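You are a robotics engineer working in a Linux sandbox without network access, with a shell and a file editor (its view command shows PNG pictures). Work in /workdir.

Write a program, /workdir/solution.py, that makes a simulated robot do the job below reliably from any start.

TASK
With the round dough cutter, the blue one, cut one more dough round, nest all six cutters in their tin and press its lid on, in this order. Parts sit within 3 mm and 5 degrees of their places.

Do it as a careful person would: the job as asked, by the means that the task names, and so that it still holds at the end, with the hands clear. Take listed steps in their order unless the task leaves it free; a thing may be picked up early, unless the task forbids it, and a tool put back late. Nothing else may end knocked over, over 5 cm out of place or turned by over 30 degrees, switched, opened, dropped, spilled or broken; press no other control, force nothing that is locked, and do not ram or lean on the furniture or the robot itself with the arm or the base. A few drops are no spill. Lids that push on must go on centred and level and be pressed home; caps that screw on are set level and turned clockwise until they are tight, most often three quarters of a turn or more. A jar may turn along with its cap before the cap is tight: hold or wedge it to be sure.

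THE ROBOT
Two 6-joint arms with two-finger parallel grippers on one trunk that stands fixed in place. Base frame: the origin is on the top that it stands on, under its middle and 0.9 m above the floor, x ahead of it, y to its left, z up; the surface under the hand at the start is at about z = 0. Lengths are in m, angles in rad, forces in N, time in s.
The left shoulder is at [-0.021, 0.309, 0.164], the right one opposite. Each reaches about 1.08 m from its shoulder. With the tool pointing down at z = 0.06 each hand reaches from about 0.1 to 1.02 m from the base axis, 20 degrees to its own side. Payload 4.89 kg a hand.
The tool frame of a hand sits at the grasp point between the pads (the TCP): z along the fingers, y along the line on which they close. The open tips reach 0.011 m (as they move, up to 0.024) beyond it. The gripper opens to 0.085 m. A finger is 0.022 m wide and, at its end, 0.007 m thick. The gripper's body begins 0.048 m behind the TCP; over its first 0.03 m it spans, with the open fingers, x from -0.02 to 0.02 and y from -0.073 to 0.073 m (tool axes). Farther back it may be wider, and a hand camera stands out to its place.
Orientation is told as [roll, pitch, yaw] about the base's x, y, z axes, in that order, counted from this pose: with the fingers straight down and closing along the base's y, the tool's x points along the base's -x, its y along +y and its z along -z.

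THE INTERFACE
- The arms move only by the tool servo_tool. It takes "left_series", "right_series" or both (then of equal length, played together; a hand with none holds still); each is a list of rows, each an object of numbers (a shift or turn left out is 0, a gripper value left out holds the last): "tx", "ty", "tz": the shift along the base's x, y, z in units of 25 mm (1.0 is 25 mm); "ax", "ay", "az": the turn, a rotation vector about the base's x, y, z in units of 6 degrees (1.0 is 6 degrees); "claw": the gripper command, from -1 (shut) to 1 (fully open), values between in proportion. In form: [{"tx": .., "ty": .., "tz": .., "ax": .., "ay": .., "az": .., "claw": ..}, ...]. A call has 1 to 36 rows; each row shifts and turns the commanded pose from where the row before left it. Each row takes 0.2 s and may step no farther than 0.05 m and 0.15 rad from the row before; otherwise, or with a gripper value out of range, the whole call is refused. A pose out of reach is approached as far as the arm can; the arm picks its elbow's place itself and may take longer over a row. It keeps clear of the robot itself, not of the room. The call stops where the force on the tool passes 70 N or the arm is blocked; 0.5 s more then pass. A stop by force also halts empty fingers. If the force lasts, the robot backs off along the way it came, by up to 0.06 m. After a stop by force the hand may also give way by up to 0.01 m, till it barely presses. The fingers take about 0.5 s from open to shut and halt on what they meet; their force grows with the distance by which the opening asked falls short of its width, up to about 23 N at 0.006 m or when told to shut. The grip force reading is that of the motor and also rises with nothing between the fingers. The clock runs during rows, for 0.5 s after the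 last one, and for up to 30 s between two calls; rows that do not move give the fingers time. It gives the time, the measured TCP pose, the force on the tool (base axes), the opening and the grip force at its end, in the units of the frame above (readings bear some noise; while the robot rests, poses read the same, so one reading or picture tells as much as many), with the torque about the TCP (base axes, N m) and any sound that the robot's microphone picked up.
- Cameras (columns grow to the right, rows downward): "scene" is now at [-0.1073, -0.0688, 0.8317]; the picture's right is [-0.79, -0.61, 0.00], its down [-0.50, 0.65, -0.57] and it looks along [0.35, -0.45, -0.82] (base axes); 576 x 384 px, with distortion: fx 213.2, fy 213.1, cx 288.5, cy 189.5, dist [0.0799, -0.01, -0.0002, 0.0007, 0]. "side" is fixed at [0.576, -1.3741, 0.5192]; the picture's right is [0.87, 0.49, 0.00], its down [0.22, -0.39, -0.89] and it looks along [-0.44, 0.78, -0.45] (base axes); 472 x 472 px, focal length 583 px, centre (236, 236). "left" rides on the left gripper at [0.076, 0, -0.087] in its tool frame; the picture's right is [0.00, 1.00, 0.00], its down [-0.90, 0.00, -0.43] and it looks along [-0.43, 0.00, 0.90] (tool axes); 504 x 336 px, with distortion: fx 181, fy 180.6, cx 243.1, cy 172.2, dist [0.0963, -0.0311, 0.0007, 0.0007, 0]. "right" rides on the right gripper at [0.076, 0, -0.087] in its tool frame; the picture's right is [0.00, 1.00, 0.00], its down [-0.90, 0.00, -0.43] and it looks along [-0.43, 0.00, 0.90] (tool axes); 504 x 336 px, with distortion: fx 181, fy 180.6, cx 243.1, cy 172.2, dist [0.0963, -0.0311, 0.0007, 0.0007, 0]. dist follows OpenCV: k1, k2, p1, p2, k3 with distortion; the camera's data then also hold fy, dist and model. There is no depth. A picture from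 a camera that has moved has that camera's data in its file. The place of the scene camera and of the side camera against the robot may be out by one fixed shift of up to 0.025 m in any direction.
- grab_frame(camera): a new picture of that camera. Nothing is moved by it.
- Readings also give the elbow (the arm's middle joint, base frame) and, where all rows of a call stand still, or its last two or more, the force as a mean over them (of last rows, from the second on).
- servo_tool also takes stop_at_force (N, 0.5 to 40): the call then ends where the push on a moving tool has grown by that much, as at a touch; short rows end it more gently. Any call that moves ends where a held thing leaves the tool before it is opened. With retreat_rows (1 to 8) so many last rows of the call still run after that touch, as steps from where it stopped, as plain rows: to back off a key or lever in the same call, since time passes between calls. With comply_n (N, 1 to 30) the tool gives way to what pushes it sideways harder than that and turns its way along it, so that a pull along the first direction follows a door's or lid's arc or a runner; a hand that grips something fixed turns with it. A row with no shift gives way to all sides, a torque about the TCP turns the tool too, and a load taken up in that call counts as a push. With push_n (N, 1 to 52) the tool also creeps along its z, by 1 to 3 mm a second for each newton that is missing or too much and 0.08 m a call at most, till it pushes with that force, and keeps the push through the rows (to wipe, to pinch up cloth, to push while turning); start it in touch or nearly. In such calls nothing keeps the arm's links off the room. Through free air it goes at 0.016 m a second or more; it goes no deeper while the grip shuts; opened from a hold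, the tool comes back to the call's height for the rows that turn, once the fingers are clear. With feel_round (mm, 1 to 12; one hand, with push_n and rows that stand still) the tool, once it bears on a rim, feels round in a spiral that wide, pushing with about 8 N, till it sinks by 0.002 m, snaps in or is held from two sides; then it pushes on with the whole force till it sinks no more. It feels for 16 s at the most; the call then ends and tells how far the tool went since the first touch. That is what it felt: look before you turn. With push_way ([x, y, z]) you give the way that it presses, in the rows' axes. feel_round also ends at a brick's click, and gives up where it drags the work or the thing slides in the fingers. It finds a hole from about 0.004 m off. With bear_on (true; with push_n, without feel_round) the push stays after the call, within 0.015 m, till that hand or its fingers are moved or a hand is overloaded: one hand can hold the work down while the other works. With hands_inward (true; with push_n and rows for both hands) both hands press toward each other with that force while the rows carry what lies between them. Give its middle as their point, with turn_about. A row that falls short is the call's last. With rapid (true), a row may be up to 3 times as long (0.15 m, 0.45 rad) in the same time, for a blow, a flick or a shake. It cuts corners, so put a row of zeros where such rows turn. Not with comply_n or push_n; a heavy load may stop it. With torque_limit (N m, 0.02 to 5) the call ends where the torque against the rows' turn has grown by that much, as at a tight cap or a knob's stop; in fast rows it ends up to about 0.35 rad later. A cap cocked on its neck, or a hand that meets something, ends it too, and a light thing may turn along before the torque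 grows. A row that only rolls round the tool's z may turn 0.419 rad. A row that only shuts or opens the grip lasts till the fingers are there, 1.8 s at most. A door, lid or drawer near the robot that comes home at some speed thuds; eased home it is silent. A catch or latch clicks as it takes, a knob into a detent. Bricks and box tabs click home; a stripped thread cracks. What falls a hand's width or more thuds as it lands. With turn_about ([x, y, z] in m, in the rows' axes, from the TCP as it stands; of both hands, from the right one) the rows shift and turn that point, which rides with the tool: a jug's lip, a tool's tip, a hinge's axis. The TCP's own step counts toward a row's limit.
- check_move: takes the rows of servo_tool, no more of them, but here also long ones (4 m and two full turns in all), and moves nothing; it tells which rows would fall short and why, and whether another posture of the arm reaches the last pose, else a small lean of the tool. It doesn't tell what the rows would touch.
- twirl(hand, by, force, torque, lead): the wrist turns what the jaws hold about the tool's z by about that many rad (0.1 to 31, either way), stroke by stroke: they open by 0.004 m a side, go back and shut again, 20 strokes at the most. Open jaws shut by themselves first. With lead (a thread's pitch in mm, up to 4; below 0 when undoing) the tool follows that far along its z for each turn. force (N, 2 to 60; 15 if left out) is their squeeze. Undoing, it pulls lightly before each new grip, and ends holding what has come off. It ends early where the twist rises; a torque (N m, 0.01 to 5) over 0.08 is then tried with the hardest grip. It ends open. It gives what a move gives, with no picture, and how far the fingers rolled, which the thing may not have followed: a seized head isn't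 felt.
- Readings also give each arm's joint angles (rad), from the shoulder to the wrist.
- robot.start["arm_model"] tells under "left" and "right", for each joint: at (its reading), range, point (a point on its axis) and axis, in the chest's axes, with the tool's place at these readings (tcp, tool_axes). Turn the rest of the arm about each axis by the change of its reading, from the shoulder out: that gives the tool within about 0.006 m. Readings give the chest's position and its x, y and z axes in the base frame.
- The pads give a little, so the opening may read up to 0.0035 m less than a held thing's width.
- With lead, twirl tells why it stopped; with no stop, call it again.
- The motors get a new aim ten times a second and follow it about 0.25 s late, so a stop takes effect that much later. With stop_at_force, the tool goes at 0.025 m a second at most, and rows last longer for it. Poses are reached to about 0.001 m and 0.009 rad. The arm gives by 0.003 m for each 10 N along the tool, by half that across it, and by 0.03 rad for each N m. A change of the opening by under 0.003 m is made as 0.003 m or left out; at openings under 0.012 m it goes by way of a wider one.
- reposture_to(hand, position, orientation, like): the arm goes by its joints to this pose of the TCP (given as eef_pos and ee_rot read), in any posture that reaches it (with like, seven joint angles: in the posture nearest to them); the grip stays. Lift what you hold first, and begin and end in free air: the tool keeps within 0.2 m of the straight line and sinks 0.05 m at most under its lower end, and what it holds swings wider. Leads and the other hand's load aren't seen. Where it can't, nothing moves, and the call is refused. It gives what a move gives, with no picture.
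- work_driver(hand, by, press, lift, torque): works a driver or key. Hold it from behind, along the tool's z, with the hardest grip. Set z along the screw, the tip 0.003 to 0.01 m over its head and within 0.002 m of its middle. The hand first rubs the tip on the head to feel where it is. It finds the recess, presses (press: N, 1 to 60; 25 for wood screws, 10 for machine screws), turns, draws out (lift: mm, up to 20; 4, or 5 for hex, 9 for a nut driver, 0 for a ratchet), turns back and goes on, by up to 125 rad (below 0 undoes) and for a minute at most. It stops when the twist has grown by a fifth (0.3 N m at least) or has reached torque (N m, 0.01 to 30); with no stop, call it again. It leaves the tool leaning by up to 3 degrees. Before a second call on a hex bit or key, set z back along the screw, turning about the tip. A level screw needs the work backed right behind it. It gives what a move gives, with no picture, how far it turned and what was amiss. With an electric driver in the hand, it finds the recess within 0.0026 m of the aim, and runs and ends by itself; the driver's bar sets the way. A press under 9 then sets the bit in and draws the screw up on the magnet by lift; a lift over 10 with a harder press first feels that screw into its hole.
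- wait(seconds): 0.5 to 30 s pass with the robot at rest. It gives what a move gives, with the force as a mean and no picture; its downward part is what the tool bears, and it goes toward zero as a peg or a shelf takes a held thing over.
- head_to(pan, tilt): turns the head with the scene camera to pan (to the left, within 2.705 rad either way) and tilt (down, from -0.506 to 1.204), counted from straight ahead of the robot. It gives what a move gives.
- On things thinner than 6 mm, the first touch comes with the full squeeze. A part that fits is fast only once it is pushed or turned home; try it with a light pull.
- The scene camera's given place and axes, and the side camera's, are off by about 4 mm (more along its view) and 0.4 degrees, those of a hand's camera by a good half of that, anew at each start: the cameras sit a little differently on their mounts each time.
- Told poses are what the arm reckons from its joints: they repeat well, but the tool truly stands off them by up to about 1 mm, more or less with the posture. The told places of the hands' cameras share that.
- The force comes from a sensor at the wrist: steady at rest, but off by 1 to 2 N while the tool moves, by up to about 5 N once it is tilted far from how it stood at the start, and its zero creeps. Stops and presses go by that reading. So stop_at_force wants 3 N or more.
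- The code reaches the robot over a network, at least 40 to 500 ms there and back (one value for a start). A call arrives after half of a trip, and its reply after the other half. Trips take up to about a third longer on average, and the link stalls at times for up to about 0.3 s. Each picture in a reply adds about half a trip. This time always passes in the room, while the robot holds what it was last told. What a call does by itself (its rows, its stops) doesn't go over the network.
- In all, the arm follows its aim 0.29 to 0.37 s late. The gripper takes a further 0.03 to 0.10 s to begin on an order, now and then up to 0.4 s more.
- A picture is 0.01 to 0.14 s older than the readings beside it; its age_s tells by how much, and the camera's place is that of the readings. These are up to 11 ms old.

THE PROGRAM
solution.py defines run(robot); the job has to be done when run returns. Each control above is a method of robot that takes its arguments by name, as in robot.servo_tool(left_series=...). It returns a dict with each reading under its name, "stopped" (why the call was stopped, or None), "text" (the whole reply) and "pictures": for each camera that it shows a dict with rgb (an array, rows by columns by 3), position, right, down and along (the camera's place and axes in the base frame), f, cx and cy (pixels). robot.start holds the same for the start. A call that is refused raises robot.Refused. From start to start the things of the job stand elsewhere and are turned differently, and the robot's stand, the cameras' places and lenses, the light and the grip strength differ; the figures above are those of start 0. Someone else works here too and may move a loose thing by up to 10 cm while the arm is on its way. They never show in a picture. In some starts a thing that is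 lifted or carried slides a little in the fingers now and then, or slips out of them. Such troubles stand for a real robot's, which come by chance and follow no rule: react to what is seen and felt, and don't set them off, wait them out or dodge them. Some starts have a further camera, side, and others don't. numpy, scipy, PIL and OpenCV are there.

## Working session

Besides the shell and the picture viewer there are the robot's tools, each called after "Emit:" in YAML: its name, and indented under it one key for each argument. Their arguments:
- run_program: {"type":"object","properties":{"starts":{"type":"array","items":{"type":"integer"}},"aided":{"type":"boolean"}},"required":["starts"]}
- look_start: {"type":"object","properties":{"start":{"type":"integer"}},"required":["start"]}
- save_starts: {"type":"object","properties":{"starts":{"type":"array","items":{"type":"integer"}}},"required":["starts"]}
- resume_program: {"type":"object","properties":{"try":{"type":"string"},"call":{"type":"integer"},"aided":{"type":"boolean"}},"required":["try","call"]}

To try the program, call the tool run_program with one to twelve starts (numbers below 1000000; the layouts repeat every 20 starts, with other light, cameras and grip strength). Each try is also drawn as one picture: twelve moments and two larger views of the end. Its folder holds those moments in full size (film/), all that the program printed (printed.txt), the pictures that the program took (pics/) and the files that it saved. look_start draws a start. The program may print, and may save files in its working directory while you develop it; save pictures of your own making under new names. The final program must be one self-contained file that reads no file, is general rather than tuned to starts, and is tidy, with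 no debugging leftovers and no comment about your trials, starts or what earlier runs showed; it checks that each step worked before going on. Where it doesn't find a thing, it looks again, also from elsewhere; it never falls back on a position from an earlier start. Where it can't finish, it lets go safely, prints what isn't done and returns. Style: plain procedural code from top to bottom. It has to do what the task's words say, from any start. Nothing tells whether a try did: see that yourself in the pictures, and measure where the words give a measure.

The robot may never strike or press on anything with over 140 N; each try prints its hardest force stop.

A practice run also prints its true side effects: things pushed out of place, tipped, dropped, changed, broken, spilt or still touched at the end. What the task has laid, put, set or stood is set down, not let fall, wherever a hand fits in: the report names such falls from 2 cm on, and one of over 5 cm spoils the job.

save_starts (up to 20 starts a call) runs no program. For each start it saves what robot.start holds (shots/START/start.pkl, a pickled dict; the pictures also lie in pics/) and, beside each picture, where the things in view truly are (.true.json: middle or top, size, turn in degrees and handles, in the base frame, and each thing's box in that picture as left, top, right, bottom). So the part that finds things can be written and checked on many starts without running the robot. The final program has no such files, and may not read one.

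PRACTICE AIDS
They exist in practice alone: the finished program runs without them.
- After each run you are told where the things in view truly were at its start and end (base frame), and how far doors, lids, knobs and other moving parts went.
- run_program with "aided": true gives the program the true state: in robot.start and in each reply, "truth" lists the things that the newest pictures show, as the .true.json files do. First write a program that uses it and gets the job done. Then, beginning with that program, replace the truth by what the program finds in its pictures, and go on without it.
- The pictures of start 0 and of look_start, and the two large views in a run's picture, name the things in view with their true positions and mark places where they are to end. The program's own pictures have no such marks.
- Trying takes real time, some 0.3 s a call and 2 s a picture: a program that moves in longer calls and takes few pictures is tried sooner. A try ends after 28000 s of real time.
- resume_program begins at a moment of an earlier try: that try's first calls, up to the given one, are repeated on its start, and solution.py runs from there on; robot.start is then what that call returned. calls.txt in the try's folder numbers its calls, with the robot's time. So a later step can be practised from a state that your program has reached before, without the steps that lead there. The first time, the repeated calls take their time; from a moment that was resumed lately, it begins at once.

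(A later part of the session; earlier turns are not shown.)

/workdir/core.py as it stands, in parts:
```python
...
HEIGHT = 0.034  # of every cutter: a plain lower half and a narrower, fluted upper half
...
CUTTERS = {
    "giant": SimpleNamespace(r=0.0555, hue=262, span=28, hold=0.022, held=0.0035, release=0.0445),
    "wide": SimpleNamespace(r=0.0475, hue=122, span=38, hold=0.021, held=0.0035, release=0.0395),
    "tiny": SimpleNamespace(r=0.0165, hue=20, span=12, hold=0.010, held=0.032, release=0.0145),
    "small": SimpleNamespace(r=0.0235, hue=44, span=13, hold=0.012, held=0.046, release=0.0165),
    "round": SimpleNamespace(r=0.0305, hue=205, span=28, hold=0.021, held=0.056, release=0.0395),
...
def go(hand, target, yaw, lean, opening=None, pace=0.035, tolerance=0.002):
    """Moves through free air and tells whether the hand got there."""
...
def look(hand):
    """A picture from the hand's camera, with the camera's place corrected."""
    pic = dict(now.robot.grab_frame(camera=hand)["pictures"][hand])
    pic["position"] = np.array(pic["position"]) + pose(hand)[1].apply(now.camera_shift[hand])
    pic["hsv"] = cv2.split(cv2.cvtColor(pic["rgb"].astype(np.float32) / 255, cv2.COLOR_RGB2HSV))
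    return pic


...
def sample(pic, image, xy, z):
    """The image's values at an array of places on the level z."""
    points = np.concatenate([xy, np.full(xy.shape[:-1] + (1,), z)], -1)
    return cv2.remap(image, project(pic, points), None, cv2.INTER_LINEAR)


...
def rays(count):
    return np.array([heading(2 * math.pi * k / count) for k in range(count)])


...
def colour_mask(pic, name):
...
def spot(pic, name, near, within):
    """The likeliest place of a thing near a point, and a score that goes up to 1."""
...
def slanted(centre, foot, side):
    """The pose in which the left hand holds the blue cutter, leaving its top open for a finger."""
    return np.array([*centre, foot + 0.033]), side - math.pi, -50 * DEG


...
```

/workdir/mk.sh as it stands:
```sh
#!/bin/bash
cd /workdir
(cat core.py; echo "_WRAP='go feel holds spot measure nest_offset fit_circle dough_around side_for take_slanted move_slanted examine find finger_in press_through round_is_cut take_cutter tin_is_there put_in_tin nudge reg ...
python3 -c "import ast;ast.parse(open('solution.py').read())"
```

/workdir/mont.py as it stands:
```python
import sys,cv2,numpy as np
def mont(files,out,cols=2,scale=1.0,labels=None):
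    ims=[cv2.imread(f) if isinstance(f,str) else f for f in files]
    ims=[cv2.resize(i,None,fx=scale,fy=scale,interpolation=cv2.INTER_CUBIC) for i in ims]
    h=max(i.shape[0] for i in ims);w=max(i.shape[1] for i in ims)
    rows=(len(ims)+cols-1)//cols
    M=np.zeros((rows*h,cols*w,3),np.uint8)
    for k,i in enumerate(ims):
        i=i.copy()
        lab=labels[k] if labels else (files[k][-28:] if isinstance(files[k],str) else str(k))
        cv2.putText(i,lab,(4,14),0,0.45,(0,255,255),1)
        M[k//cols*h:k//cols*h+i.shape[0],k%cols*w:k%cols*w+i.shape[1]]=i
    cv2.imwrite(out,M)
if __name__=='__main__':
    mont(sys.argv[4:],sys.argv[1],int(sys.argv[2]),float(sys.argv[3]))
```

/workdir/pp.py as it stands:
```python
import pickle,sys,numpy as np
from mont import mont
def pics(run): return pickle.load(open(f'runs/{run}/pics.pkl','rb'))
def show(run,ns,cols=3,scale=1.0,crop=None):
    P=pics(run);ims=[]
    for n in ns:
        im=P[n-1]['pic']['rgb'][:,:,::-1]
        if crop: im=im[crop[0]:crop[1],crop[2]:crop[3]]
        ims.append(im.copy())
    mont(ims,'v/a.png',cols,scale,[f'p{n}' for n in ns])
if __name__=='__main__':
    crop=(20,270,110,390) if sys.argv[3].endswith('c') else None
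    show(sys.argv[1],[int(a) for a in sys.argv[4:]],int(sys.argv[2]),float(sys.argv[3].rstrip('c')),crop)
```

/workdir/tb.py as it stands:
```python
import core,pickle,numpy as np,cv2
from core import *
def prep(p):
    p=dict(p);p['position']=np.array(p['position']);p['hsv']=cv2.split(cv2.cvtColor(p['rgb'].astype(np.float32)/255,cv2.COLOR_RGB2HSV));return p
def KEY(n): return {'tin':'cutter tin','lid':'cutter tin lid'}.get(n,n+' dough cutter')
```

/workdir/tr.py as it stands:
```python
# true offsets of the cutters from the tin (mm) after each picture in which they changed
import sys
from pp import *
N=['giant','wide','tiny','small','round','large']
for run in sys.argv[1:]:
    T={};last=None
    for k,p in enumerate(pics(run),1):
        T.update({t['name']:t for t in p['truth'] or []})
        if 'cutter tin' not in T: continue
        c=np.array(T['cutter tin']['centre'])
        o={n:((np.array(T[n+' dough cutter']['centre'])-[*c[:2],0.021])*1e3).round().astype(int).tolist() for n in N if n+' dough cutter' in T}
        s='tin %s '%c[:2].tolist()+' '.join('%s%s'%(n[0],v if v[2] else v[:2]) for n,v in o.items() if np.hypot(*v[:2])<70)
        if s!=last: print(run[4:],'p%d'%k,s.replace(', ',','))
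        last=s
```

Emit:
run_program:
  starts: [100,101,102,103,104,105,106,107,108,109]
  aided: true

```text
start 100: the program ran to its end; ended at 126 s after 105 calls; force stops 0; side effects: none; picture: runs/020_start100/film.png
truly, at the start (base frame, m): round dough cutter middle [0.302, -0.232, 0.025], turned -83.0 degrees; dough sheet middle [0.389, -0.266, 0.004]; cutter tin middle [0.181, -0.687, 0.022], turned -93.0 degrees; giant dough cutter middle [0.03, -0.761, 0.017], turned 172.0 degrees; wide dough cutter middle [0.162, -0.815, 0.017], turned -90.0 degrees; large dough cutter middle [0.213, -0.921, 0.017], turned 175.0 degrees; small dough cutter middle [0.324, -0.638, 0.017], turned -102.0 degrees; tiny dough cutter middle [0.306, -0.715, 0.017], turned -78.0 degrees; cutter tin lid middle [0.059, -0.973, 0.019], turned 19.0 degrees; silicone baking mat middle [0.45, -0.25, 0.0], its own corners [[0.199, 0.1, 0.0], [0.199, -0.6, 0.0], [0.702, -0.6, 0.0], [0.702, 0.1, 0.0]], 99% lying open; mug middle [0.51, -0.985, 0.048], turned -150.0 degrees; rolling pin middle [0.43, 0.19, 0.028], turned 2.0 degrees; serving plate middle [0.45, -0.83, 0.01], turned -90.0 degrees; kitchen scale middle [0.32, -1.07, 0.009], turned -90.0 degrees; kitchen scale tare button middle [0.234, -1.125, 0.019], slid to -0.0 (shut 0.0, open 0.002); kettle lid middle [0.715, -1.017, 0.215], turned to -0.0 degrees (shut 0.0, open 82.0)
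truly, at the end (base frame, m): round dough cutter middle [0.302, -0.232, 0.025], turned -83.0 degrees; dough sheet middle [0.389, -0.266, 0.004]; cutter tin middle [0.181, -0.687, 0.022], turned -93.0 degrees; giant dough cutter middle [0.03, -0.761, 0.017], turned 172.0 degrees; wide dough cutter middle [0.162, -0.815, 0.017], turned -90.0 degrees; large dough cutter middle [0.213, -0.921, 0.017], turned 175.0 degrees; small dough cutter middle [0.324, -0.638, 0.017], turned -102.0 degrees; tiny dough cutter middle [0.306, -0.715, 0.017], turned -78.0 degrees; cutter tin lid middle [0.059, -0.973, 0.019], turned 19.0 degrees; dough round middle [0.274, -0.304, 0.006]; dough scrap middle [0.252, -0.345, 0.004]; dough round middle [0.284, -0.364, 0.005]; silicone baking mat middle [0.45, -0.25, 0.0], its own corners [[0.199, 0.1, 0.0], [0.199, -0.6, 0.0], [0.702, -0.6, 0.0], [0.702, 0.1, 0.0]], 99% lying open; artificial mandarin plant middle [0.569, -0.517, 0.119], turned -40.0 degrees; rolling pin middle [0.43, 0.19, 0.028], turned 2.0 degrees
truly, parts that move: kitchen scale tare button slides from 0 (shut) to 2 (open) mm: -0 at the start, -0 to -0 on the way, -0 at the end; kettle lid turns from 0 (shut) to 82 (open) degrees: -0 at the start, -0 to -0 on the way, -0 at the end
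Not finished: no round is cut, no cutter is nested and the lid is not on

start 101: the program ran to its end; ended at 144 s after 105 calls; force stops 0; side effects: none; picture: runs/020_start101/film.png
truly, at the start (base frame, m): round dough cutter middle [0.301, -0.232, 0.025], turned -94.0 degrees; dough sheet middle [0.389, -0.266, 0.004]; cutter tin middle [0.183, -0.681, 0.022], turned -94.0 degrees; giant dough cutter middle [0.026, -0.779, 0.017], turned 158.0 degrees; wide dough cutter middle [0.162, -0.815, 0.017], turned -90.0 degrees; large dough cutter middle [0.277, -0.885, 0.017], turned -29.0 degrees; small dough cutter middle [0.298, -0.721, 0.017], turned -145.0 degrees; tiny dough cutter middle [0.348, -0.653, 0.017], turned 91.0 degrees; cutter tin lid middle [0.055, -0.974, 0.019], turned 114.0 degrees; silicone baking mat middle [0.45, -0.25, 0.0], its own corners [[0.199, 0.1, 0.0], [0.199, -0.6, 0.0], [0.702, -0.6, 0.0], [0.702, 0.1, 0.0]], 99% lying open; rolling pin middle [0.43, 0.19, 0.028], turned 2.0 degrees; serving plate middle [0.45, -0.83, 0.01], turned -90.0 degrees; mug middle [0.51, -0.985, 0.048], turned -150.0 degrees; kitchen scale middle [0.32, -1.07, 0.009], turned -90.0 degrees; dough round middle [0.274, -0.304, 0.006]; kettle lid middle [0.715, -1.017, 0.215], turned to -0.0 degrees (shut 0.0, open 82.0)
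truly, at the end (base frame, m): round dough cutter middle [0.301, -0.232, 0.025], turned -94.0 degrees; dough sheet middle [0.389, -0.266, 0.004]; cutter tin middle [0.183, -0.681, 0.022], turned -94.0 degrees; giant dough cutter middle [0.026, -0.779, 0.017], turned 158.0 degrees; wide dough cutter middle [0.162, -0.815, 0.017], turned -90.0 degrees; large dough cutter middle [0.277, -0.885, 0.017], turned -29.0 degrees; small dough cutter middle [0.298, -0.721, 0.017], turned -145.0 degrees; tiny dough cutter middle [0.348, -0.653, 0.017], turned 91.0 degrees; cutter tin lid middle [0.055, -0.974, 0.019], turned 114.0 degrees; dough round middle [0.274, -0.304, 0.006]; dough scrap middle [0.252, -0.345, 0.004]; dough round middle [0.284, -0.364, 0.005]; silicone baking mat middle [0.45, -0.25, 0.0], its own corners [[0.199, 0.1, 0.0], [0.199, -0.6, 0.0], [0.702, -0.6, 0.0], [0.702, 0.1, 0.0]], 99% lying open; artificial mandarin plant middle [0.569, -0.517, 0.119], turned -40.0 degrees
truly, parts that move: kettle lid turns from 0 (shut) to 82 (open) degrees: -0 at the start, -0 to -0 on the way, -0 at the end
Not finished: no round is cut, no cutter is nested and the lid is not on

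start 102: the program ran to its end; ended at 172 s after 118 calls; force stops 0; side effects: none; picture: runs/020_start102/film.png
truly, at the start (base frame, m): round dough cutter middle [0.217, -0.413, 0.018], turned -105.0 degrees; dough sheet middle [0.389, -0.166, 0.004]; cutter tin middle [0.183, -0.588, 0.022], turned -92.0 degrees; giant dough cutter middle [0.012, -0.66, 0.017], turned 120.0 degrees; wide dough cutter middle [0.162, -0.715, 0.017], turned -90.0 degrees; large dough cutter middle [0.269, -0.775, 0.017], turned -21.0 degrees; small dough cutter middle [0.307, -0.64, 0.017], turned -106.0 degrees; tiny dough cutter middle [0.352, -0.55, 0.017], turned 74.0 degrees; cutter tin lid middle [0.056, -0.883, 0.019], turned -126.0 degrees; kitchen scale tare button middle [0.234, -1.025, 0.019], slid to -0.0 (shut 0.0, open 0.002); kitchen scale middle [0.32, -0.97, 0.009], turned -90.0 degrees; silicone baking mat middle [0.45, -0.15, 0.0], its own corners [[0.199, 0.2, 0.0], [0.198, -0.5, 0.0], [0.701, -0.5, 0.0], [0.702, 0.2, 0.0]], 99% lying open; mug middle [0.51, -0.885, 0.048], turned -150.0 degrees; dough round middle [0.274, -0.204, 0.006]; serving plate middle [0.45, -0.73, 0.01], turned -90.0 degrees; rolling pin middle [0.43, 0.29, 0.028], turned 2.0 degrees
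truly, at the end (base frame, m): round dough cutter middle [0.326, -0.072, 0.025], turned -65.0 degrees; dough sheet middle [0.392, -0.165, 0.004]; cutter tin middle [0.183, -0.588, 0.022], turned -92.0 degrees; giant dough cutter middle [0.012, -0.66, 0.017], turned 120.0 degrees; wide dough cutter middle [0.162, -0.715, 0.017], turned -90.0 degrees; large dough cutter middle [0.269, -0.775, 0.017], turned -21.0 degrees; small dough cutter middle [0.307, -0.64, 0.017], turned -106.0 degrees; tiny dough cutter middle [0.352, -0.55, 0.017], turned 74.0 degrees; cutter tin lid middle [0.056, -0.883, 0.019], turned -126.0 degrees; dough round middle [0.276, -0.202, 0.006]; silicone baking mat middle [0.452, -0.15, 0.0], its own corners [[0.202, 0.197, 0.0], [0.198, -0.497, 0.0], [0.701, -0.5, 0.0], [0.702, 0.2, 0.0]], 99% lying open; dough scrap middle [0.255, -0.243, 0.004]; dough round middle [0.285, -0.262, 0.005]; rolling pin middle [0.43, 0.29, 0.028], turned 2.0 degrees; artificial mandarin plant middle [0.568, -0.418, 0.119], turned -40.0 degrees
truly, parts that move: kitchen scale tare button slides from 0 (shut) to 2 (open) mm: -0 at the start, -0 to -0 on the way, -0 at the end
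Not finished: no round is cut, no cutter is nested and the lid is not on

start 103: the program ran to its end; ended at 148 s after 104 calls; force stops 0; side effects: none; picture: runs/020_start103/film.png
truly, at the start (base frame, m): round dough cutter middle [0.302, -0.232, 0.025], turned -83.0 degrees; dough sheet middle [0.389, -0.266, 0.004]; cutter tin middle [0.191, -0.674, 0.022], turned -88.0 degrees; giant dough cutter middle [0.018, -0.818, 0.017], turned -157.0 degrees; wide dough cutter middle [0.162, -0.815, 0.017], turned -90.0 degrees; large dough cutter middle [0.272, -0.88, 0.017], turned -21.0 degrees; small dough cutter middle [0.306, -0.767, 0.017], turned -170.0 degrees; tiny dough cutter middle [0.327, -0.686, 0.017], turned -166.0 degrees; cutter tin lid middle [0.039, -1.018, 0.019], turned 4.0 degrees; serving plate middle [0.45, -0.83, 0.01], turned -90.0 degrees; mug middle [0.51, -0.985, 0.048], turned -150.0 degrees; rolling pin middle [0.43, 0.19, 0.028], turned 2.0 degrees; silicone baking mat middle [0.45, -0.25, 0.0], its own corners [[0.199, 0.1, 0.0], [0.199, -0.6, 0.0], [0.702, -0.6, 0.0], [0.702, 0.1, 0.0]], 99% lying open; kitchen scale middle [0.32, -1.07, 0.009], turned -90.0 degrees; measuring jug middle [0.64, -0.815, 0.073], turned -120.0 degrees; kettle lid middle [0.715, -1.017, 0.215], turned to -0.0 degrees (shut 0.0, open 82.0)
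truly, at the end (base frame, m): round dough cutter middle [0.302, -0.232, 0.025], turned -83.0 degrees; dough sheet middle [0.389, -0.266, 0.004]; cutter tin middle [0.191, -0.674, 0.022], turned -88.0 degrees; giant dough cutter middle [0.018, -0.818, 0.017], turned -157.0 degrees; wide dough cutter middle [0.162, -0.815, 0.017], turned -90.0 degrees; large dough cutter middle [0.272, -0.88, 0.017], turned -21.0 degrees; small dough cutter middle [0.306, -0.767, 0.017], turned -170.0 degrees; tiny dough cutter middle [0.327, -0.686, 0.017], turned -166.0 degrees; cutter tin lid middle [0.039, -1.018, 0.019], turned 4.0 degrees; dough round middle [0.274, -0.304, 0.006]; dough scrap middle [0.252, -0.345, 0.004]; dough round middle [0.284, -0.364, 0.005]; silicone baking mat middle [0.45, -0.25, 0.0], its own corners [[0.199, 0.1, 0.0], [0.199, -0.6, 0.0], [0.702, -0.6, 0.0], [0.702, 0.1, 0.0]], 99% lying open; artificial mandarin plant middle [0.569, -0.517, 0.119], turned -40.0 degrees
truly, parts that move: kettle lid turns from 0 (shut) to 82 (open) degrees: -0 at the start, -0 to -0 on the way, -0 at the end
Not finished: no round is cut, no cutter is nested and the lid is not on

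start 104: the program ran to its end; ended at 164 s after 111 calls; force stops 0; side effects: none; picture: runs/020_start104/film.png
truly, at the start (base frame, m): round dough cutter middle [0.216, -0.194, 0.018], turned 94.0 degrees; dough sheet middle [0.389, -0.266, 0.004]; cutter tin middle [0.185, -0.669, 0.022], turned -91.0 degrees; giant dough cutter middle [-0.028, -0.695, 0.017], turned 175.0 degrees; wide dough cutter middle [0.162, -0.815, 0.017], turned -90.0 degrees; large dough cutter middle [0.275, -0.875, 0.017], turned -33.0 degrees; small dough cutter middle [0.3, -0.771, 0.017], turned -51.0 degrees; tiny dough cutter middle [0.335, -0.691, 0.017], turned 141.0 degrees; cutter tin lid middle [0.012, -0.942, 0.019], turned 80.0 degrees; serving plate middle [0.45, -0.83, 0.01], turned -90.0 degrees; mug middle [0.51, -0.985, 0.048], turned -150.0 degrees; silicone baking mat middle [0.45, -0.25, 0.0], its own corners [[0.199, 0.1, 0.0], [0.199, -0.6, 0.0], [0.702, -0.6, 0.0], [0.702, 0.1, 0.0]], 99% lying open; kitchen scale middle [0.32, -1.07, 0.009], turned -90.0 degrees; rolling pin middle [0.43, 0.19, 0.028], turned 2.0 degrees; kitchen scale tare button middle [0.234, -1.125, 0.019], slid to -0.0 (shut 0.0, open 0.002); measuring jug middle [0.64, -0.815, 0.073], turned -120.0 degrees
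truly, at the end (base frame, m): round dough cutter middle [0.322, -0.171, 0.025], turned 94.0 degrees; dough sheet middle [0.391, -0.266, 0.004]; cutter tin middle [0.185, -0.669, 0.022], turned -91.0 degrees; giant dough cutter middle [-0.028, -0.695, 0.017], turned 175.0 degrees; wide dough cutter middle [0.162, -0.815, 0.017], turned -90.0 degrees; large dough cutter middle [0.275, -0.875, 0.017], turned -33.0 degrees; small dough cutter middle [0.3, -0.771, 0.017], turned -51.0 degrees; tiny dough cutter middle [0.335, -0.691, 0.017], turned 141.0 degrees; cutter tin lid middle [0.012, -0.942, 0.019], turned 80.0 degrees; dough round middle [0.275, -0.303, 0.006]; silicone baking mat middle [0.451, -0.25, 0.0], its own corners [[0.199, 0.097, 0.0], [0.198, -0.599, 0.0], [0.701, -0.6, 0.0], [0.701, 0.1, 0.0]], 99% lying open; dough scrap middle [0.253, -0.344, 0.004]; dough round middle [0.284, -0.363, 0.005]; rolling pin middle [0.43, 0.19, 0.028], turned 2.0 degrees
truly, parts that move: kitchen scale tare button slides from 0 (shut) to 2 (open) mm: -0 at the start, -0 to -0 on the way, -0 at the end
Not finished: no round is cut, no cutter is nested and the lid is not on

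start 105: the program ran to its end; ended at 128 s after 104 calls; force stops 0; side effects: none; picture: runs/020_start105/film.png
truly, at the start (base frame, m): round dough cutter middle [0.309, -0.228, 0.025], turned -88.0 degrees; dough sheet middle [0.389, -0.266, 0.004]; cutter tin middle [0.188, -0.675, 0.022], turned -90.0 degrees; giant dough cutter middle [0.023, -0.631, 0.017], turned 42.0 degrees; wide dough cutter middle [0.162, -0.815, 0.017], turned -90.0 degrees; large dough cutter middle [0.281, -0.879, 0.017], turned -28.0 degrees; small dough cutter middle [0.296, -0.767, 0.017], turned -60.0 degrees; tiny dough cutter middle [0.307, -0.691, 0.017], turned -80.0 degrees; cutter tin lid middle [0.079, -0.982, 0.019], turned 176.0 degrees; serving plate middle [0.45, -0.83, 0.01], turned -90.0 degrees; mug middle [0.51, -0.985, 0.048], turned -150.0 degrees; kitchen scale middle [0.32, -1.07, 0.009], turned -90.0 degrees; rolling pin middle [0.43, 0.19, 0.028], turned 2.0 degrees; kitchen scale tare button middle [0.234, -1.125, 0.019], slid to -0.0 (shut 0.0, open 0.002); silicone baking mat middle [0.45, -0.25, 0.0], its own corners [[0.199, 0.1, 0.0], [0.198, -0.6, 0.0], [0.701, -0.6, 0.0], [0.702, 0.1, 0.0]], 99% lying open; measuring jug middle [0.64, -0.815, 0.073], turned -120.0 degrees
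truly, at the end (base frame, m): round dough cutter middle [0.309, -0.228, 0.025], turned -88.0 degrees; dough sheet middle [0.389, -0.266, 0.004]; cutter tin middle [0.188, -0.675, 0.022], turned -90.0 degrees; giant dough cutter middle [0.023, -0.631, 0.017], turned 42.0 degrees; wide dough cutter middle [0.162, -0.815, 0.017], turned -90.0 degrees; large dough cutter middle [0.281, -0.879, 0.017], turned -28.0 degrees; small dough cutter middle [0.296, -0.767, 0.017], turned -60.0 degrees; tiny dough cutter middle [0.307, -0.691, 0.017], turned -80.0 degrees; cutter tin lid middle [0.079, -0.982, 0.019], turned 176.0 degrees; dough round middle [0.274, -0.304, 0.006]; dough scrap middle [0.252, -0.345, 0.004]; dough round middle [0.284, -0.364, 0.005]; silicone baking mat middle [0.45, -0.25, 0.0], its own corners [[0.199, 0.1, 0.0], [0.198, -0.6, 0.0], [0.701, -0.6, 0.0], [0.702, 0.1, 0.0]], 99% lying open; artificial mandarin plant middle [0.568, -0.518, 0.119], turned -40.0 degrees; rolling pin middle [0.43, 0.19, 0.028], turned 2.0 degrees
truly, parts that move: kitchen scale tare button slides from 0 (shut) to 2 (open) mm: -0 at the start, -0 to -0 on the way, -0 at the end
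Not finished: no round is cut, no cutter is nested and the lid is not on

start 106: the program ran to its end; ended at 143 s after 104 calls; force stops 0; side effects: none; picture: runs/020_start106/film.png
truly, at the start (base frame, m): round dough cutter middle [0.305, -0.232, 0.025], turned -86.0 degrees; dough sheet middle [0.389, -0.266, 0.004]; cutter tin middle [0.182, -0.681, 0.022], turned -85.0 degrees; giant dough cutter middle [0.0, -0.649, 0.017], turned 166.0 degrees; wide dough cutter middle [0.162, -0.815, 0.017], turned -90.0 degrees; large dough cutter middle [0.27, -0.883, 0.017], turned -53.0 degrees; small dough cutter middle [0.289, -0.752, 0.017], turned -69.0 degrees; tiny dough cutter middle [0.346, -0.671, 0.017], turned -31.0 degrees; cutter tin lid middle [0.076, -0.951, 0.019], turned 98.0 degrees; serving plate middle [0.45, -0.83, 0.01], turned -90.0 degrees; mug middle [0.51, -0.985, 0.048], turned -150.0 degrees; kitchen scale middle [0.32, -1.07, 0.009], turned -90.0 degrees; kitchen scale tare button middle [0.234, -1.125, 0.019], slid to -0.0 (shut 0.0, open 0.002); measuring jug middle [0.64, -0.815, 0.073], turned -120.0 degrees; rolling pin middle [0.43, 0.19, 0.028], turned 2.0 degrees; kettle switch middle [0.606, -1.032, 0.038], turned to -0.0 degrees (shut 0.0, open 14.0)
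truly, at the end (base frame, m): round dough cutter middle [0.305, -0.232, 0.025], turned -86.0 degrees; dough sheet middle [0.389, -0.266, 0.004]; cutter tin middle [0.182, -0.681, 0.022], turned -85.0 degrees; giant dough cutter middle [0.0, -0.649, 0.017], turned 166.0 degrees; wide dough cutter middle [0.162, -0.815, 0.017], turned -90.0 degrees; large dough cutter middle [0.27, -0.883, 0.017], turned -53.0 degrees; small dough cutter middle [0.289, -0.752, 0.017], turned -69.0 degrees; tiny dough cutter middle [0.346, -0.671, 0.017], turned -31.0 degrees; cutter tin lid middle [0.076, -0.951, 0.019], turned 98.0 degrees; dough round middle [0.274, -0.304, 0.006]; dough scrap middle [0.252, -0.345, 0.004]; dough round middle [0.284, -0.364, 0.005]; silicone baking mat middle [0.45, -0.25, 0.0], its own corners [[0.199, 0.1, 0.0], [0.198, -0.6, 0.0], [0.701, -0.6, 0.0], [0.702, 0.1, 0.0]], 99% lying open; artificial mandarin plant middle [0.568, -0.518, 0.119], turned -40.0 degrees; rolling pin middle [0.43, 0.19, 0.028], turned 2.0 degrees
truly, parts that move: kitchen scale tare button slides from 0 (shut) to 2 (open) mm: -0 at the start, -0 to -0 on the way, -0 at the end; kettle switch turns from 0 (shut) to 14 (open) degrees: -0 at the start, -0 to -0 on the way, -0 at the end
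Not finished: no round is cut, no cutter is nested and the lid is not on

start 107: the program ran to its end; ended at 128 s after 104 calls; force stops 0; side effects: none; picture: runs/020_start107/film.png
truly, at the start (base frame, m): round dough cutter middle [0.302, -0.232, 0.025], turned -83.0 degrees; dough sheet middle [0.389, -0.266, 0.004]; cutter tin middle [0.188, -0.675, 0.022], turned -90.0 degrees; giant dough cutter middle [0.005, -0.733, 0.017], turned 117.0 degrees; wide dough cutter middle [0.162, -0.815, 0.017], turned -90.0 degrees; large dough cutter middle [0.284, -0.851, 0.017], turned 1.0 degrees; small dough cutter middle [0.29, -0.757, 0.017], turned -69.0 degrees; tiny dough cutter middle [0.368, -0.684, 0.017], turned 156.0 degrees; cutter tin lid middle [0.055, -1.062, 0.019], turned -73.0 degrees; serving plate middle [0.45, -0.83, 0.01], turned -90.0 degrees; mug middle [0.51, -0.985, 0.048], turned -150.0 degrees; kitchen scale middle [0.32, -1.07, 0.009], turned -90.0 degrees; kitchen scale tare button middle [0.234, -1.125, 0.019], slid to -0.0 (shut 0.0, open 0.002); kettle switch middle [0.606, -1.032, 0.038], turned to -0.0 degrees (shut 0.0, open 14.0); measuring jug middle [0.64, -0.815, 0.073], turned -120.0 degrees; sponge middle [0.515, -1.12, 0.016]
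truly, at the end (base frame, m): round dough cutter middle [0.302, -0.232, 0.025], turned -83.0 degrees; dough sheet middle [0.389, -0.266, 0.004]; cutter tin middle [0.188, -0.675, 0.022], turned -90.0 degrees; giant dough cutter middle [0.005, -0.733, 0.017], turned 117.0 degrees; wide dough cutter middle [0.162, -0.815, 0.017], turned -90.0 degrees; large dough cutter middle [0.284, -0.851, 0.017], turned 1.0 degrees; small dough cutter middle [0.29, -0.757, 0.017], turned -69.0 degrees; tiny dough cutter middle [0.368, -0.684, 0.017], turned 156.0 degrees; cutter tin lid middle [0.055, -1.062, 0.019], turned -73.0 degrees; dough round middle [0.274, -0.304, 0.006]; dough scrap middle [0.252, -0.345, 0.004]; dough round middle [0.284, -0.364, 0.005]; silicone baking mat middle [0.45, -0.25, 0.0], its own corners [[0.199, 0.1, 0.0], [0.198, -0.6, 0.0], [0.701, -0.6, 0.0], [0.702, 0.1, 0.0]], 99% lying open; artificial mandarin plant middle [0.568, -0.518, 0.119], turned -40.0 degrees
truly, parts that move: kitchen scale tare button slides from 0 (shut) to 2 (open) mm: -0 at the start, -0 to -0 on the way, -0 at the end; kettle switch turns from 0 (shut) to 14 (open) degrees: -0 at the start, -0 to -0 on the way, -0 at the end
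Not finished: no round is cut, no cutter is nested and the lid is not on

start 108: the program ran to its end; ended at 143 s after 105 calls; force stops 0; side effects: none; picture: runs/020_start108/film.png
truly, at the start (base frame, m): round dough cutter middle [0.302, -0.232, 0.025], turned -83.0 degrees; dough sheet middle [0.389, -0.266, 0.004]; cutter tin middle [0.188, -0.675, 0.022], turned -90.0 degrees; giant dough cutter middle [-0.005, -0.731, 0.017], turned -75.0 degrees; wide dough cutter middle [0.16, -0.811, 0.017], turned -83.0 degrees; large dough cutter middle [0.222, -0.923, 0.017], turned -174.0 degrees; small dough cutter middle [0.291, -0.709, 0.017], turned -91.0 degrees; tiny dough cutter middle [0.355, -0.643, 0.017], turned 70.0 degrees; cutter tin lid middle [0.093, -1.065, 0.019], turned -14.0 degrees; serving plate middle [0.45, -0.83, 0.01], turned -90.0 degrees; mug middle [0.51, -0.985, 0.048], turned -150.0 degrees; kitchen scale middle [0.32, -1.07, 0.009], turned -90.0 degrees; silicone baking mat middle [0.45, -0.25, 0.0], its own corners [[0.199, 0.1, 0.0], [0.198, -0.6, 0.0], [0.701, -0.6, 0.0], [0.702, 0.1, 0.0]], 99% lying open; kitchen scale tare button middle [0.234, -1.125, 0.019], slid to -0.0 (shut 0.0, open 0.002); rolling pin middle [0.43, 0.19, 0.028], turned 2.0 degrees; measuring jug middle [0.64, -0.815, 0.073], turned -120.0 degrees
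truly, at the end (base frame, m): round dough cutter middle [0.302, -0.232, 0.025], turned -83.0 degrees; dough sheet middle [0.389, -0.266, 0.004]; cutter tin middle [0.188, -0.675, 0.022], turned -90.0 degrees; giant dough cutter middle [-0.005, -0.731, 0.017], turned -75.0 degrees; wide dough cutter middle [0.16, -0.811, 0.017], turned -83.0 degrees; large dough cutter middle [0.222, -0.923, 0.017], turned -174.0 degrees; small dough cutter middle [0.291, -0.709, 0.017], turned -91.0 degrees; tiny dough cutter middle [0.355, -0.643, 0.017], turned 70.0 degrees; cutter tin lid middle [0.093, -1.065, 0.019], turned -14.0 degrees; dough round middle [0.274, -0.304, 0.006]; dough scrap middle [0.252, -0.345, 0.004]; dough round middle [0.284, -0.364, 0.005]; silicone baking mat middle [0.45, -0.25, 0.0], its own corners [[0.199, 0.1, 0.0], [0.198, -0.6, 0.0], [0.701, -0.6, 0.0], [0.702, 0.1, 0.0]], 99% lying open; artificial mandarin plant middle [0.568, -0.518, 0.119], turned -40.0 degrees; rolling pin middle [0.43, 0.19, 0.028], turned 2.0 degrees
truly, parts that move: kitchen scale tare button slides from 0 (shut) to 2 (open) mm: -0 at the start, -0 to -0 on the way, -0 at the end
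Not finished: no round is cut, no cutter is nested and the lid is not on

start 109: the program ran to its end; ended at 123 s after 104 calls; force stops 0; side effects: none; picture: runs/020_start109/film.png
truly, at the start (base frame, m): round dough cutter middle [0.302, -0.282, 0.025], turned -83.0 degrees; dough sheet middle [0.389, -0.316, 0.004]; cutter tin middle [0.195, -0.728, 0.022], turned -86.0 degrees; giant dough cutter middle [0.019, -0.676, 0.017], turned -68.0 degrees; wide dough cutter middle [0.166, -0.878, 0.017], turned -89.0 degrees; large dough cutter middle [0.285, -0.962, 0.017], turned -12.0 degrees; small dough cutter middle [0.282, -0.842, 0.017], turned 6.0 degrees; tiny dough cutter middle [0.298, -0.68, 0.017], turned -103.0 degrees; cutter tin lid middle [0.08, -1.066, 0.019], turned 95.0 degrees; serving plate middle [0.45, -0.88, 0.01], turned -90.0 degrees; mug middle [0.51, -1.035, 0.048], turned -150.0 degrees; kitchen scale middle [0.32, -1.12, 0.009], turned -90.0 degrees; rolling pin middle [0.43, 0.14, 0.028], turned 2.0 degrees; measuring jug middle [0.64, -0.865, 0.073], turned -120.0 degrees; silicone baking mat middle [0.45, -0.3, 0.0], its own corners [[0.199, 0.05, 0.0], [0.199, -0.65, 0.0], [0.702, -0.65, 0.0], [0.702, 0.05, 0.0]], 99% lying open; kitchen scale tare button middle [0.234, -1.175, 0.019], slid to -0.0 (shut 0.0, open 0.002)
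truly, at the end (base frame, m): round dough cutter middle [0.302, -0.282, 0.025], turned -83.0 degrees; dough sheet middle [0.389, -0.316, 0.004]; cutter tin middle [0.195, -0.728, 0.022], turned -86.0 degrees; giant dough cutter middle [0.019, -0.676, 0.017], turned -68.0 degrees; wide dough cutter middle [0.166, -0.878, 0.017], turned -89.0 degrees; large dough cutter middle [0.285, -0.962, 0.017], turned -12.0 degrees; small dough cutter middle [0.282, -0.842, 0.017], turned 6.0 degrees; tiny dough cutter middle [0.298, -0.68, 0.017], turned -103.0 degrees; cutter tin lid middle [0.08, -1.066, 0.019], turned 95.0 degrees; dough round middle [0.274, -0.354, 0.006]; dough scrap middle [0.252, -0.395, 0.004]; dough round middle [0.284, -0.414, 0.005]; silicone baking mat middle [0.45, -0.3, 0.0], its own corners [[0.199, 0.05, 0.0], [0.199, -0.65, 0.0], [0.702, -0.65, 0.0], [0.702, 0.05, 0.0]], 99% lying open; artificial mandarin plant middle [0.569, -0.567, 0.119], turned -40.0 degrees
truly, parts that move: kitchen scale tare button slides from 0 (shut) to 2 (open) mm: -0 at the start, -0 to -0 on the way, -0 at the end
Not finished: no round is cut, no cutter is nested and the lid is not on
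```

```bash
cd /workdir && grep -v fit_circle runs/020_start100/log.txt | head -24 | cut -c1-170; python3 pp.py 020_start100 3 0.8 1 2 4
```

```text
[8 c4 p1] spot round [0.36, -0.27] 0.3000 -> ([0.302, -0.23],0.7253) 
[11 c7 p2] spot round [0.302, -0.23] 0.1300 -> ([0.302, -0.23],0.9233) 
[11 c7 p2] measure round [0.302, -0.23] -> [0.3017, -0.2297] err [-0.3, 2.3]
[11 c7 p2] examine left round [0.302, -0.23] -> [0.3017, -0.2297] 
[11 c7 p2] find left round -> [0.3017, -0.2297] 
[11 c8 p3] dough_around [0.3017, -0.2297] 0.0040 0.0160 -> 1.0000 
[11 c8 p3] dough_around [0.3017, -0.2297] 0.0372 0.0390 -> 1.0000 
[11 c8 p3] dough_around [0.3017, -0.2297] 0.0020 0.0200 -> 1.0000 
[11 c9 p3] side_for [0.3017, -0.2297] -> 1.9199 
[17 c13 p4] spot round [0.3017, -0.2297] 0.0080 -> ([0.3057, -0.2357],0.2006) 
[20 c15 p4] take_slanted [0.3017, -0.2297] 0.0080 1.9199 -> False 
[23 c17 p5] spot round [0.3017, -0.2297] 0.1300 -> ([0.3017, -0.2297],0.9072) 
[23 c17 p5] measure round [0.3017, -0.2297] -> [0.3017, -0.2295] err [-0.3, 2.5]
[23 c17 p5] examine left round [0.3017, -0.2297] -> [0.3017, -0.2295] 
[23 c17 p5] find left round -> [0.3017, -0.2295] 
[23 c18 p6] dough_around [0.3017, -0.2295] 0.0040 0.0160 -> 1.0000 
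[23 c18 p6] dough_around [0.3017, -0.2295] 0.0372 0.0390 -> 1.0000 
[23 c18 p6] dough_around [0.3017, -0.2295] 0.0020 0.0200 -> 1.0000 
[23 c19 p6] side_for [0.3017, -0.2295] -> 1.9199 
[29 c23 p7] spot round [0.3017, -0.2295] 0.0080 -> ([0.3057, -0.2355],0.1890) 
[31 c25 p7] take_slanted [0.3017, -0.2295] 0.0080 1.9199 -> False 
[35 c27 p8] spot round [0.3017, -0.2295] 0.1300 -> ([0.3017, -0.2295],0.9152) 
[35 c27 p8] measure round [0.3017, -0.2295] -> [0.3016, -0.2297] err [-0.4, 2.3]
[35 c27 p8] examine left round [0.3017, -0.2295] -> [0.3016, -0.2297] 
```

View /workdir/v/a.png

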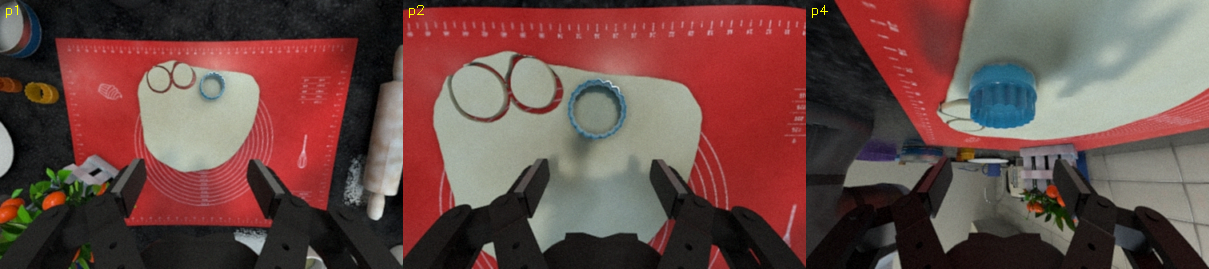

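```bash
cd /workdir && cat > ed.py <<'E'
class Ed:
    def __init__(s,f='core.py'): s.f=f;s.s=open(f).read()
    def rep(s,a,b):
        assert s.s.count(a)==1,(s.s.count(a),a)
        s.s=s.s.replace(a,b)
    def between(s,a,b,new):
        i=s.s.index(a);j=s.s.index(b,i);s.s=s.s[:i]+new+s.s[j:]
    def save(s): open(s.f,'w').write(s.s)
E
python3 - <<'E'
from ed import Ed
e=Ed()
e.rep('''    if go("left", *slanted(centre, foot + 0.05, side)) and spot(look("left"), "round", centre, 0.008)[1] > 0.3:
''','''    if go("left", *slanted(centre, foot + 0.05, side)) and shows(look("left"), "round", centre, foot + HEIGHT / 2):
''')
e.rep('''def fit_circle(''','''def shows(pic, name, centre, z):
    """Whether a cutter's colour is seen all round its wall at this place and level."""
    return sample(pic, colour_mask(pic, name), centre + (CUTTERS[name].r - 0.004) * rays(36)[None], z).mean() > 0.6


def fit_circle(''')
e.save()
E
cat > t4.py <<'E'
from tb import *
from pp import pics
for s in range(100,110):
    o=[]
    for k,p in enumerate(pics(f'020_start{s}')[:12],1):
        if abs(p['last']['left_ee_rot'][1])>0.5:
            pic=prep(p['pic']);c=np.array(p['last']['left_eef_pos']);
            o.append(round(float(sample(pic, colour_mask(pic, 'round'), c[:2] + 0.0265 * rays(36)[None], c[2]-0.083+0.017).mean()),2))
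    print(s,o)
E
python3 t4.py; sed -i 's/move_slanted examine find/move_slanted examine find shows/' mk.sh; ./mk.sh
```

```text
100 [1.0, 1.0, 1.0]
101 [1.0, 1.0, 1.0]
102 [1.0, 1.0, 1.0]
103 [1.0, 1.0, 1.0]
104 [1.0, 1.0, 1.0]
105 [1.0, 1.0, 1.0]
106 [1.0, 1.0, 1.0]
107 [1.0, 1.0, 1.0]
108 [1.0, 1.0, 1.0]
109 [1.0, 1.0, 1.0]
```

Emit:
run_program:
  starts: [100,102,104]
  aided: true

```text
start 100: the program ran to its end; ended at 252 s after 180 calls; force stops 0; side effects: none; picture: runs/021_start100/film.png
truly, at the start (base frame, m): round dough cutter middle [0.302, -0.232, 0.025], turned -83.0 degrees; dough sheet middle [0.389, -0.266, 0.004]; cutter tin middle [0.181, -0.687, 0.022], turned -93.0 degrees; giant dough cutter middle [0.03, -0.761, 0.017], turned 172.0 degrees; wide dough cutter middle [0.162, -0.815, 0.017], turned -90.0 degrees; large dough cutter middle [0.213, -0.921, 0.017], turned 175.0 degrees; small dough cutter middle [0.324, -0.638, 0.017], turned -102.0 degrees; tiny dough cutter middle [0.306, -0.715, 0.017], turned -78.0 degrees; cutter tin lid middle [0.059, -0.973, 0.019], turned 19.0 degrees; silicone baking mat middle [0.45, -0.25, 0.0], its own corners [[0.199, 0.1, 0.0], [0.199, -0.6, 0.0], [0.702, -0.6, 0.0], [0.702, 0.1, 0.0]], 99% lying open; mug middle [0.51, -0.985, 0.048], turned -150.0 degrees; rolling pin middle [0.43, 0.19, 0.028], turned 2.0 degrees; serving plate middle [0.45, -0.83, 0.01], turned -90.0 degrees; kitchen scale middle [0.32, -1.07, 0.009], turned -90.0 degrees; kitchen scale tare button middle [0.234, -1.125, 0.019], slid to -0.0 (shut 0.0, open 0.002); kettle lid middle [0.715, -1.017, 0.215], turned to -0.0 degrees (shut 0.0, open 82.0)
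truly, at the end (base frame, m): round dough cutter middle [0.182, -0.692, 0.021], turned -161.0 degrees; dough sheet middle [0.389, -0.266, 0.005]; cutter tin middle [0.181, -0.691, 0.022], turned -93.0 degrees; giant dough cutter middle [0.181, -0.692, 0.021], turned -159.0 degrees; wide dough cutter middle [0.181, -0.692, 0.021], turned -111.0 degrees; large dough cutter middle [0.182, -0.692, 0.021], turned -177.0 degrees; small dough cutter middle [0.181, -0.692, 0.021], turned -128.0 degrees; tiny dough cutter middle [0.182, -0.693, 0.021], turned -93.0 degrees; cutter tin lid middle [0.181, -0.691, 0.053], turned 45.0 degrees; rolling pin middle [0.43, 0.19, 0.028], turned 2.0 degrees; serving plate middle [0.45, -0.83, 0.01], turned -90.0 degrees; dough round middle [0.284, -0.364, 0.005]; dough scrap middle [0.252, -0.345, 0.004]; dough round middle [0.274, -0.304, 0.006]; kitchen scale middle [0.32, -1.07, 0.009], turned -90.0 degrees
truly, parts that move: kitchen scale tare button slides from 0 (shut) to 2 (open) mm: -0 at the start, -0 to -0 on the way, -0 at the end; kettle lid turns from 0 (shut) to 82 (open) degrees: -0 at the start, -0 to -0 on the way, -0 at the end; pan cupboard door turns from 0 (shut) to 108 (open) degrees: 0 at the start, 0 to 0 on the way, 0 at the end
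Done: a round is cut, the six cutters are nested and the lid is on.

start 102: the program ran to its end; ended at 354 s after 216 calls; force stops 0; side effects: none; picture: runs/021_start102/film.png
truly, at the start (base frame, m): round dough cutter middle [0.217, -0.413, 0.018], turned -105.0 degrees; dough sheet middle [0.389, -0.166, 0.004]; cutter tin middle [0.183, -0.588, 0.022], turned -92.0 degrees; giant dough cutter middle [0.012, -0.66, 0.017], turned 120.0 degrees; wide dough cutter middle [0.162, -0.715, 0.017], turned -90.0 degrees; large dough cutter middle [0.269, -0.775, 0.017], turned -21.0 degrees; small dough cutter middle [0.307, -0.64, 0.017], turned -106.0 degrees; tiny dough cutter middle [0.352, -0.55, 0.017], turned 74.0 degrees; cutter tin lid middle [0.056, -0.883, 0.019], turned -126.0 degrees; kitchen scale tare button middle [0.234, -1.025, 0.019], slid to -0.0 (shut 0.0, open 0.002); kitchen scale middle [0.32, -0.97, 0.009], turned -90.0 degrees; silicone baking mat middle [0.45, -0.15, 0.0], its own corners [[0.199, 0.2, 0.0], [0.198, -0.5, 0.0], [0.701, -0.5, 0.0], [0.702, 0.2, 0.0]], 99% lying open; mug middle [0.51, -0.885, 0.048], turned -150.0 degrees; dough round middle [0.274, -0.204, 0.006]; serving plate middle [0.45, -0.73, 0.01], turned -90.0 degrees; rolling pin middle [0.43, 0.29, 0.028], turned 2.0 degrees
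truly, at the end (base frame, m): round dough cutter middle [0.183, -0.589, 0.021], turned -23.0 degrees; dough sheet middle [0.388, -0.166, 0.005]; cutter tin middle [0.182, -0.588, 0.022], turned -92.0 degrees; giant dough cutter middle [0.183, -0.588, 0.021], turned 170.0 degrees; wide dough cutter middle [0.183, -0.589, 0.021], turned -72.0 degrees; large dough cutter middle [0.183, -0.59, 0.021], turned 74.0 degrees; small dough cutter middle [0.182, -0.589, 0.021], turned -28.0 degrees; tiny dough cutter middle [0.183, -0.589, 0.021], turned 134.0 degrees; cutter tin lid middle [0.182, -0.588, 0.053], turned 1.0 degrees; serving plate middle [0.45, -0.73, 0.01], turned -90.0 degrees; rolling pin middle [0.43, 0.29, 0.028], turned 2.0 degrees; silicone baking mat middle [0.449, -0.15, 0.0], its own corners [[0.197, 0.199, 0.0], [0.198, -0.5, 0.0], [0.702, -0.5, 0.0], [0.699, 0.199, 0.0]], 99% lying open; dough round middle [0.283, -0.264, 0.005]; dough scrap middle [0.252, -0.246, 0.004]; dough round middle [0.273, -0.204, 0.006]; kitchen scale middle [0.32, -0.97, 0.009], turned -90.0 degrees
truly, parts that move: kitchen scale tare button slides from 0 (shut) to 2 (open) mm: -0 at the start, -0 to -0 on the way, -0 at the end; pan cupboard door turns from 0 (shut) to 108 (open) degrees: 0 at the start, 0 to 0 on the way, 0 at the end
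Done: a round is cut, the six cutters are nested and the lid is on.

start 104: the program ran to its end; ended at 335 s after 211 calls; force stops 0; side effects: none; picture: runs/021_start104/film.png
truly, at the start (base frame, m): round dough cutter middle [0.216, -0.194, 0.018], turned 94.0 degrees; dough sheet middle [0.389, -0.266, 0.004]; cutter tin middle [0.185, -0.669, 0.022], turned -91.0 degrees; giant dough cutter middle [-0.028, -0.695, 0.017], turned 175.0 degrees; wide dough cutter middle [0.162, -0.815, 0.017], turned -90.0 degrees; large dough cutter middle [0.275, -0.875, 0.017], turned -33.0 degrees; small dough cutter middle [0.3, -0.771, 0.017], turned -51.0 degrees; tiny dough cutter middle [0.335, -0.691, 0.017], turned 141.0 degrees; cutter tin lid middle [0.012, -0.942, 0.019], turned 80.0 degrees; serving plate middle [0.45, -0.83, 0.01], turned -90.0 degrees; mug middle [0.51, -0.985, 0.048], turned -150.0 degrees; silicone baking mat middle [0.45, -0.25, 0.0], its own corners [[0.199, 0.1, 0.0], [0.199, -0.6, 0.0], [0.702, -0.6, 0.0], [0.702, 0.1, 0.0]], 99% lying open; kitchen scale middle [0.32, -1.07, 0.009], turned -90.0 degrees; rolling pin middle [0.43, 0.19, 0.028], turned 2.0 degrees; kitchen scale tare button middle [0.234, -1.125, 0.019], slid to -0.0 (shut 0.0, open 0.002); measuring jug middle [0.64, -0.815, 0.073], turned -120.0 degrees
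truly, at the end (base frame, m): round dough cutter middle [0.186, -0.671, 0.021], turned 35.0 degrees; dough sheet middle [0.392, -0.264, 0.005]; cutter tin middle [0.185, -0.671, 0.022], turned -91.0 degrees; giant dough cutter middle [0.185, -0.672, 0.021], turned -143.0 degrees; wide dough cutter middle [0.185, -0.672, 0.021], turned -80.0 degrees; large dough cutter middle [0.186, -0.672, 0.021], turned -32.0 degrees; small dough cutter middle [0.186, -0.672, 0.021], turned -58.0 degrees; tiny dough cutter middle [0.185, -0.672, 0.021], turned 123.0 degrees; cutter tin lid middle [0.185, -0.671, 0.053], turned 112.0 degrees; rolling pin middle [0.43, 0.19, 0.028], turned 2.0 degrees; serving plate middle [0.45, -0.83, 0.01], turned -90.0 degrees; dough round middle [0.286, -0.361, 0.005]; dough scrap middle [0.255, -0.342, 0.004]; dough round middle [0.276, -0.301, 0.006]; artificial mandarin plant middle [0.569, -0.517, 0.119], turned -40.0 degrees
truly, parts that move: kitchen scale tare button slides from 0 (shut) to 2 (open) mm: -0 at the start, -0 to -0 on the way, -0 at the end; pan cupboard door turns from 0 (shut) to 108 (open) degrees: 0 at the start, 0 to 0 on the way, 0 at the end
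Done: a round is cut, the six cutters are nested and the lid is on.
```

```bash
cd /workdir && python3 tr.py 021_start100 | cut -c1-120; grep -v -E "fit_circle|spot " runs/021_start100/log.txt | tail -13| cut -c1-170
```

```text
start100 p1 tin [0.181,-0.687] 
start100 p13 tin [0.181,-0.687] g[1,-1,56]
start100 p14 tin [0.181,-0.687] g[0,-1]
start100 p18 tin [0.181,-0.687] g[0,-1] w[1,-1,55]
start100 p19 tin [0.182,-0.689] g[0,0] w[-1,0]
start100 p23 tin [0.182,-0.689] g[0,0] w[-1,0] t[1,-1,57]
start100 p24 tin [0.182,-0.689] g[0,0] w[-1,0] t[0,0]
start100 p28 tin [0.182,-0.689] g[0,0] w[-1,0] t[0,0] s[1,0,55]
start100 p29 tin [0.182,-0.689] g[0,0] w[-1,0] t[0,0] s[1,0]
start100 p31 tin [0.182,-0.689] g[0,0] w[-1,-1] t[0,0] s[-1,-1]
start100 p35 tin [0.182,-0.689] g[0,0] w[-1,-1] t[0,0] s[-1,-1] r[0,-1,56]
start100 p36 tin [0.182,-0.689] g[0,0] w[-1,-1] t[0,0] s[-1,-1] r[0,-1]
start100 p40 tin [0.182,-0.689] g[0,0] w[-1,-1] t[0,0] s[-1,-1] r[0,-1] l[0,0,56]
start100 p41 tin [0.182,-0.689] g[0,0] w[-1,-1] t[0,0] s[-1,-1] r[0,-1] l[0,-1]
[216 c159 p42] nest large -> None 
[220 c161 p43] measure lid [0.0587, -0.9734] -> [0.0597, -0.9735] err [0.7, -0.5]
[220 c161 p43] examine right lid [0.0607, -0.9734] -> [0.0597, -0.9735] 
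[220 c161 p43] find right lid -> [0.0597, -0.9735] 
[228 c166 p43] feel right [0.0597, -0.9735, 0.0409] -3.1421 0.0000 -> 0.0000 F [0.0, 0.4, 0.7] z 0.0409
[229 c167 p43] holds right 0.0275 -> True w 0.0282
[229 c167 p43] take_lid [0.0597, -0.9735] -3.1421 0.0000 -> True 
[231 c168 p43] holds right 0.0275 -> True w 0.0282
[236 c172 p43] holds right 0.0275 -> True w 0.0282
[236 c173 p43] STOP stopped in row 2 (right hand): the force on the tool changed by as much as was asked; the commanded pose now l
[238 c173 p43] feel right [0.1822, -0.6896, 0.0639] -2.7160 0.0000 -> 0.0122 F [-0.3, 0.0, 1.3] z 0.0761
[243 c176 p43] heard: snap
[245 c176 p43] press_home -> True 
```

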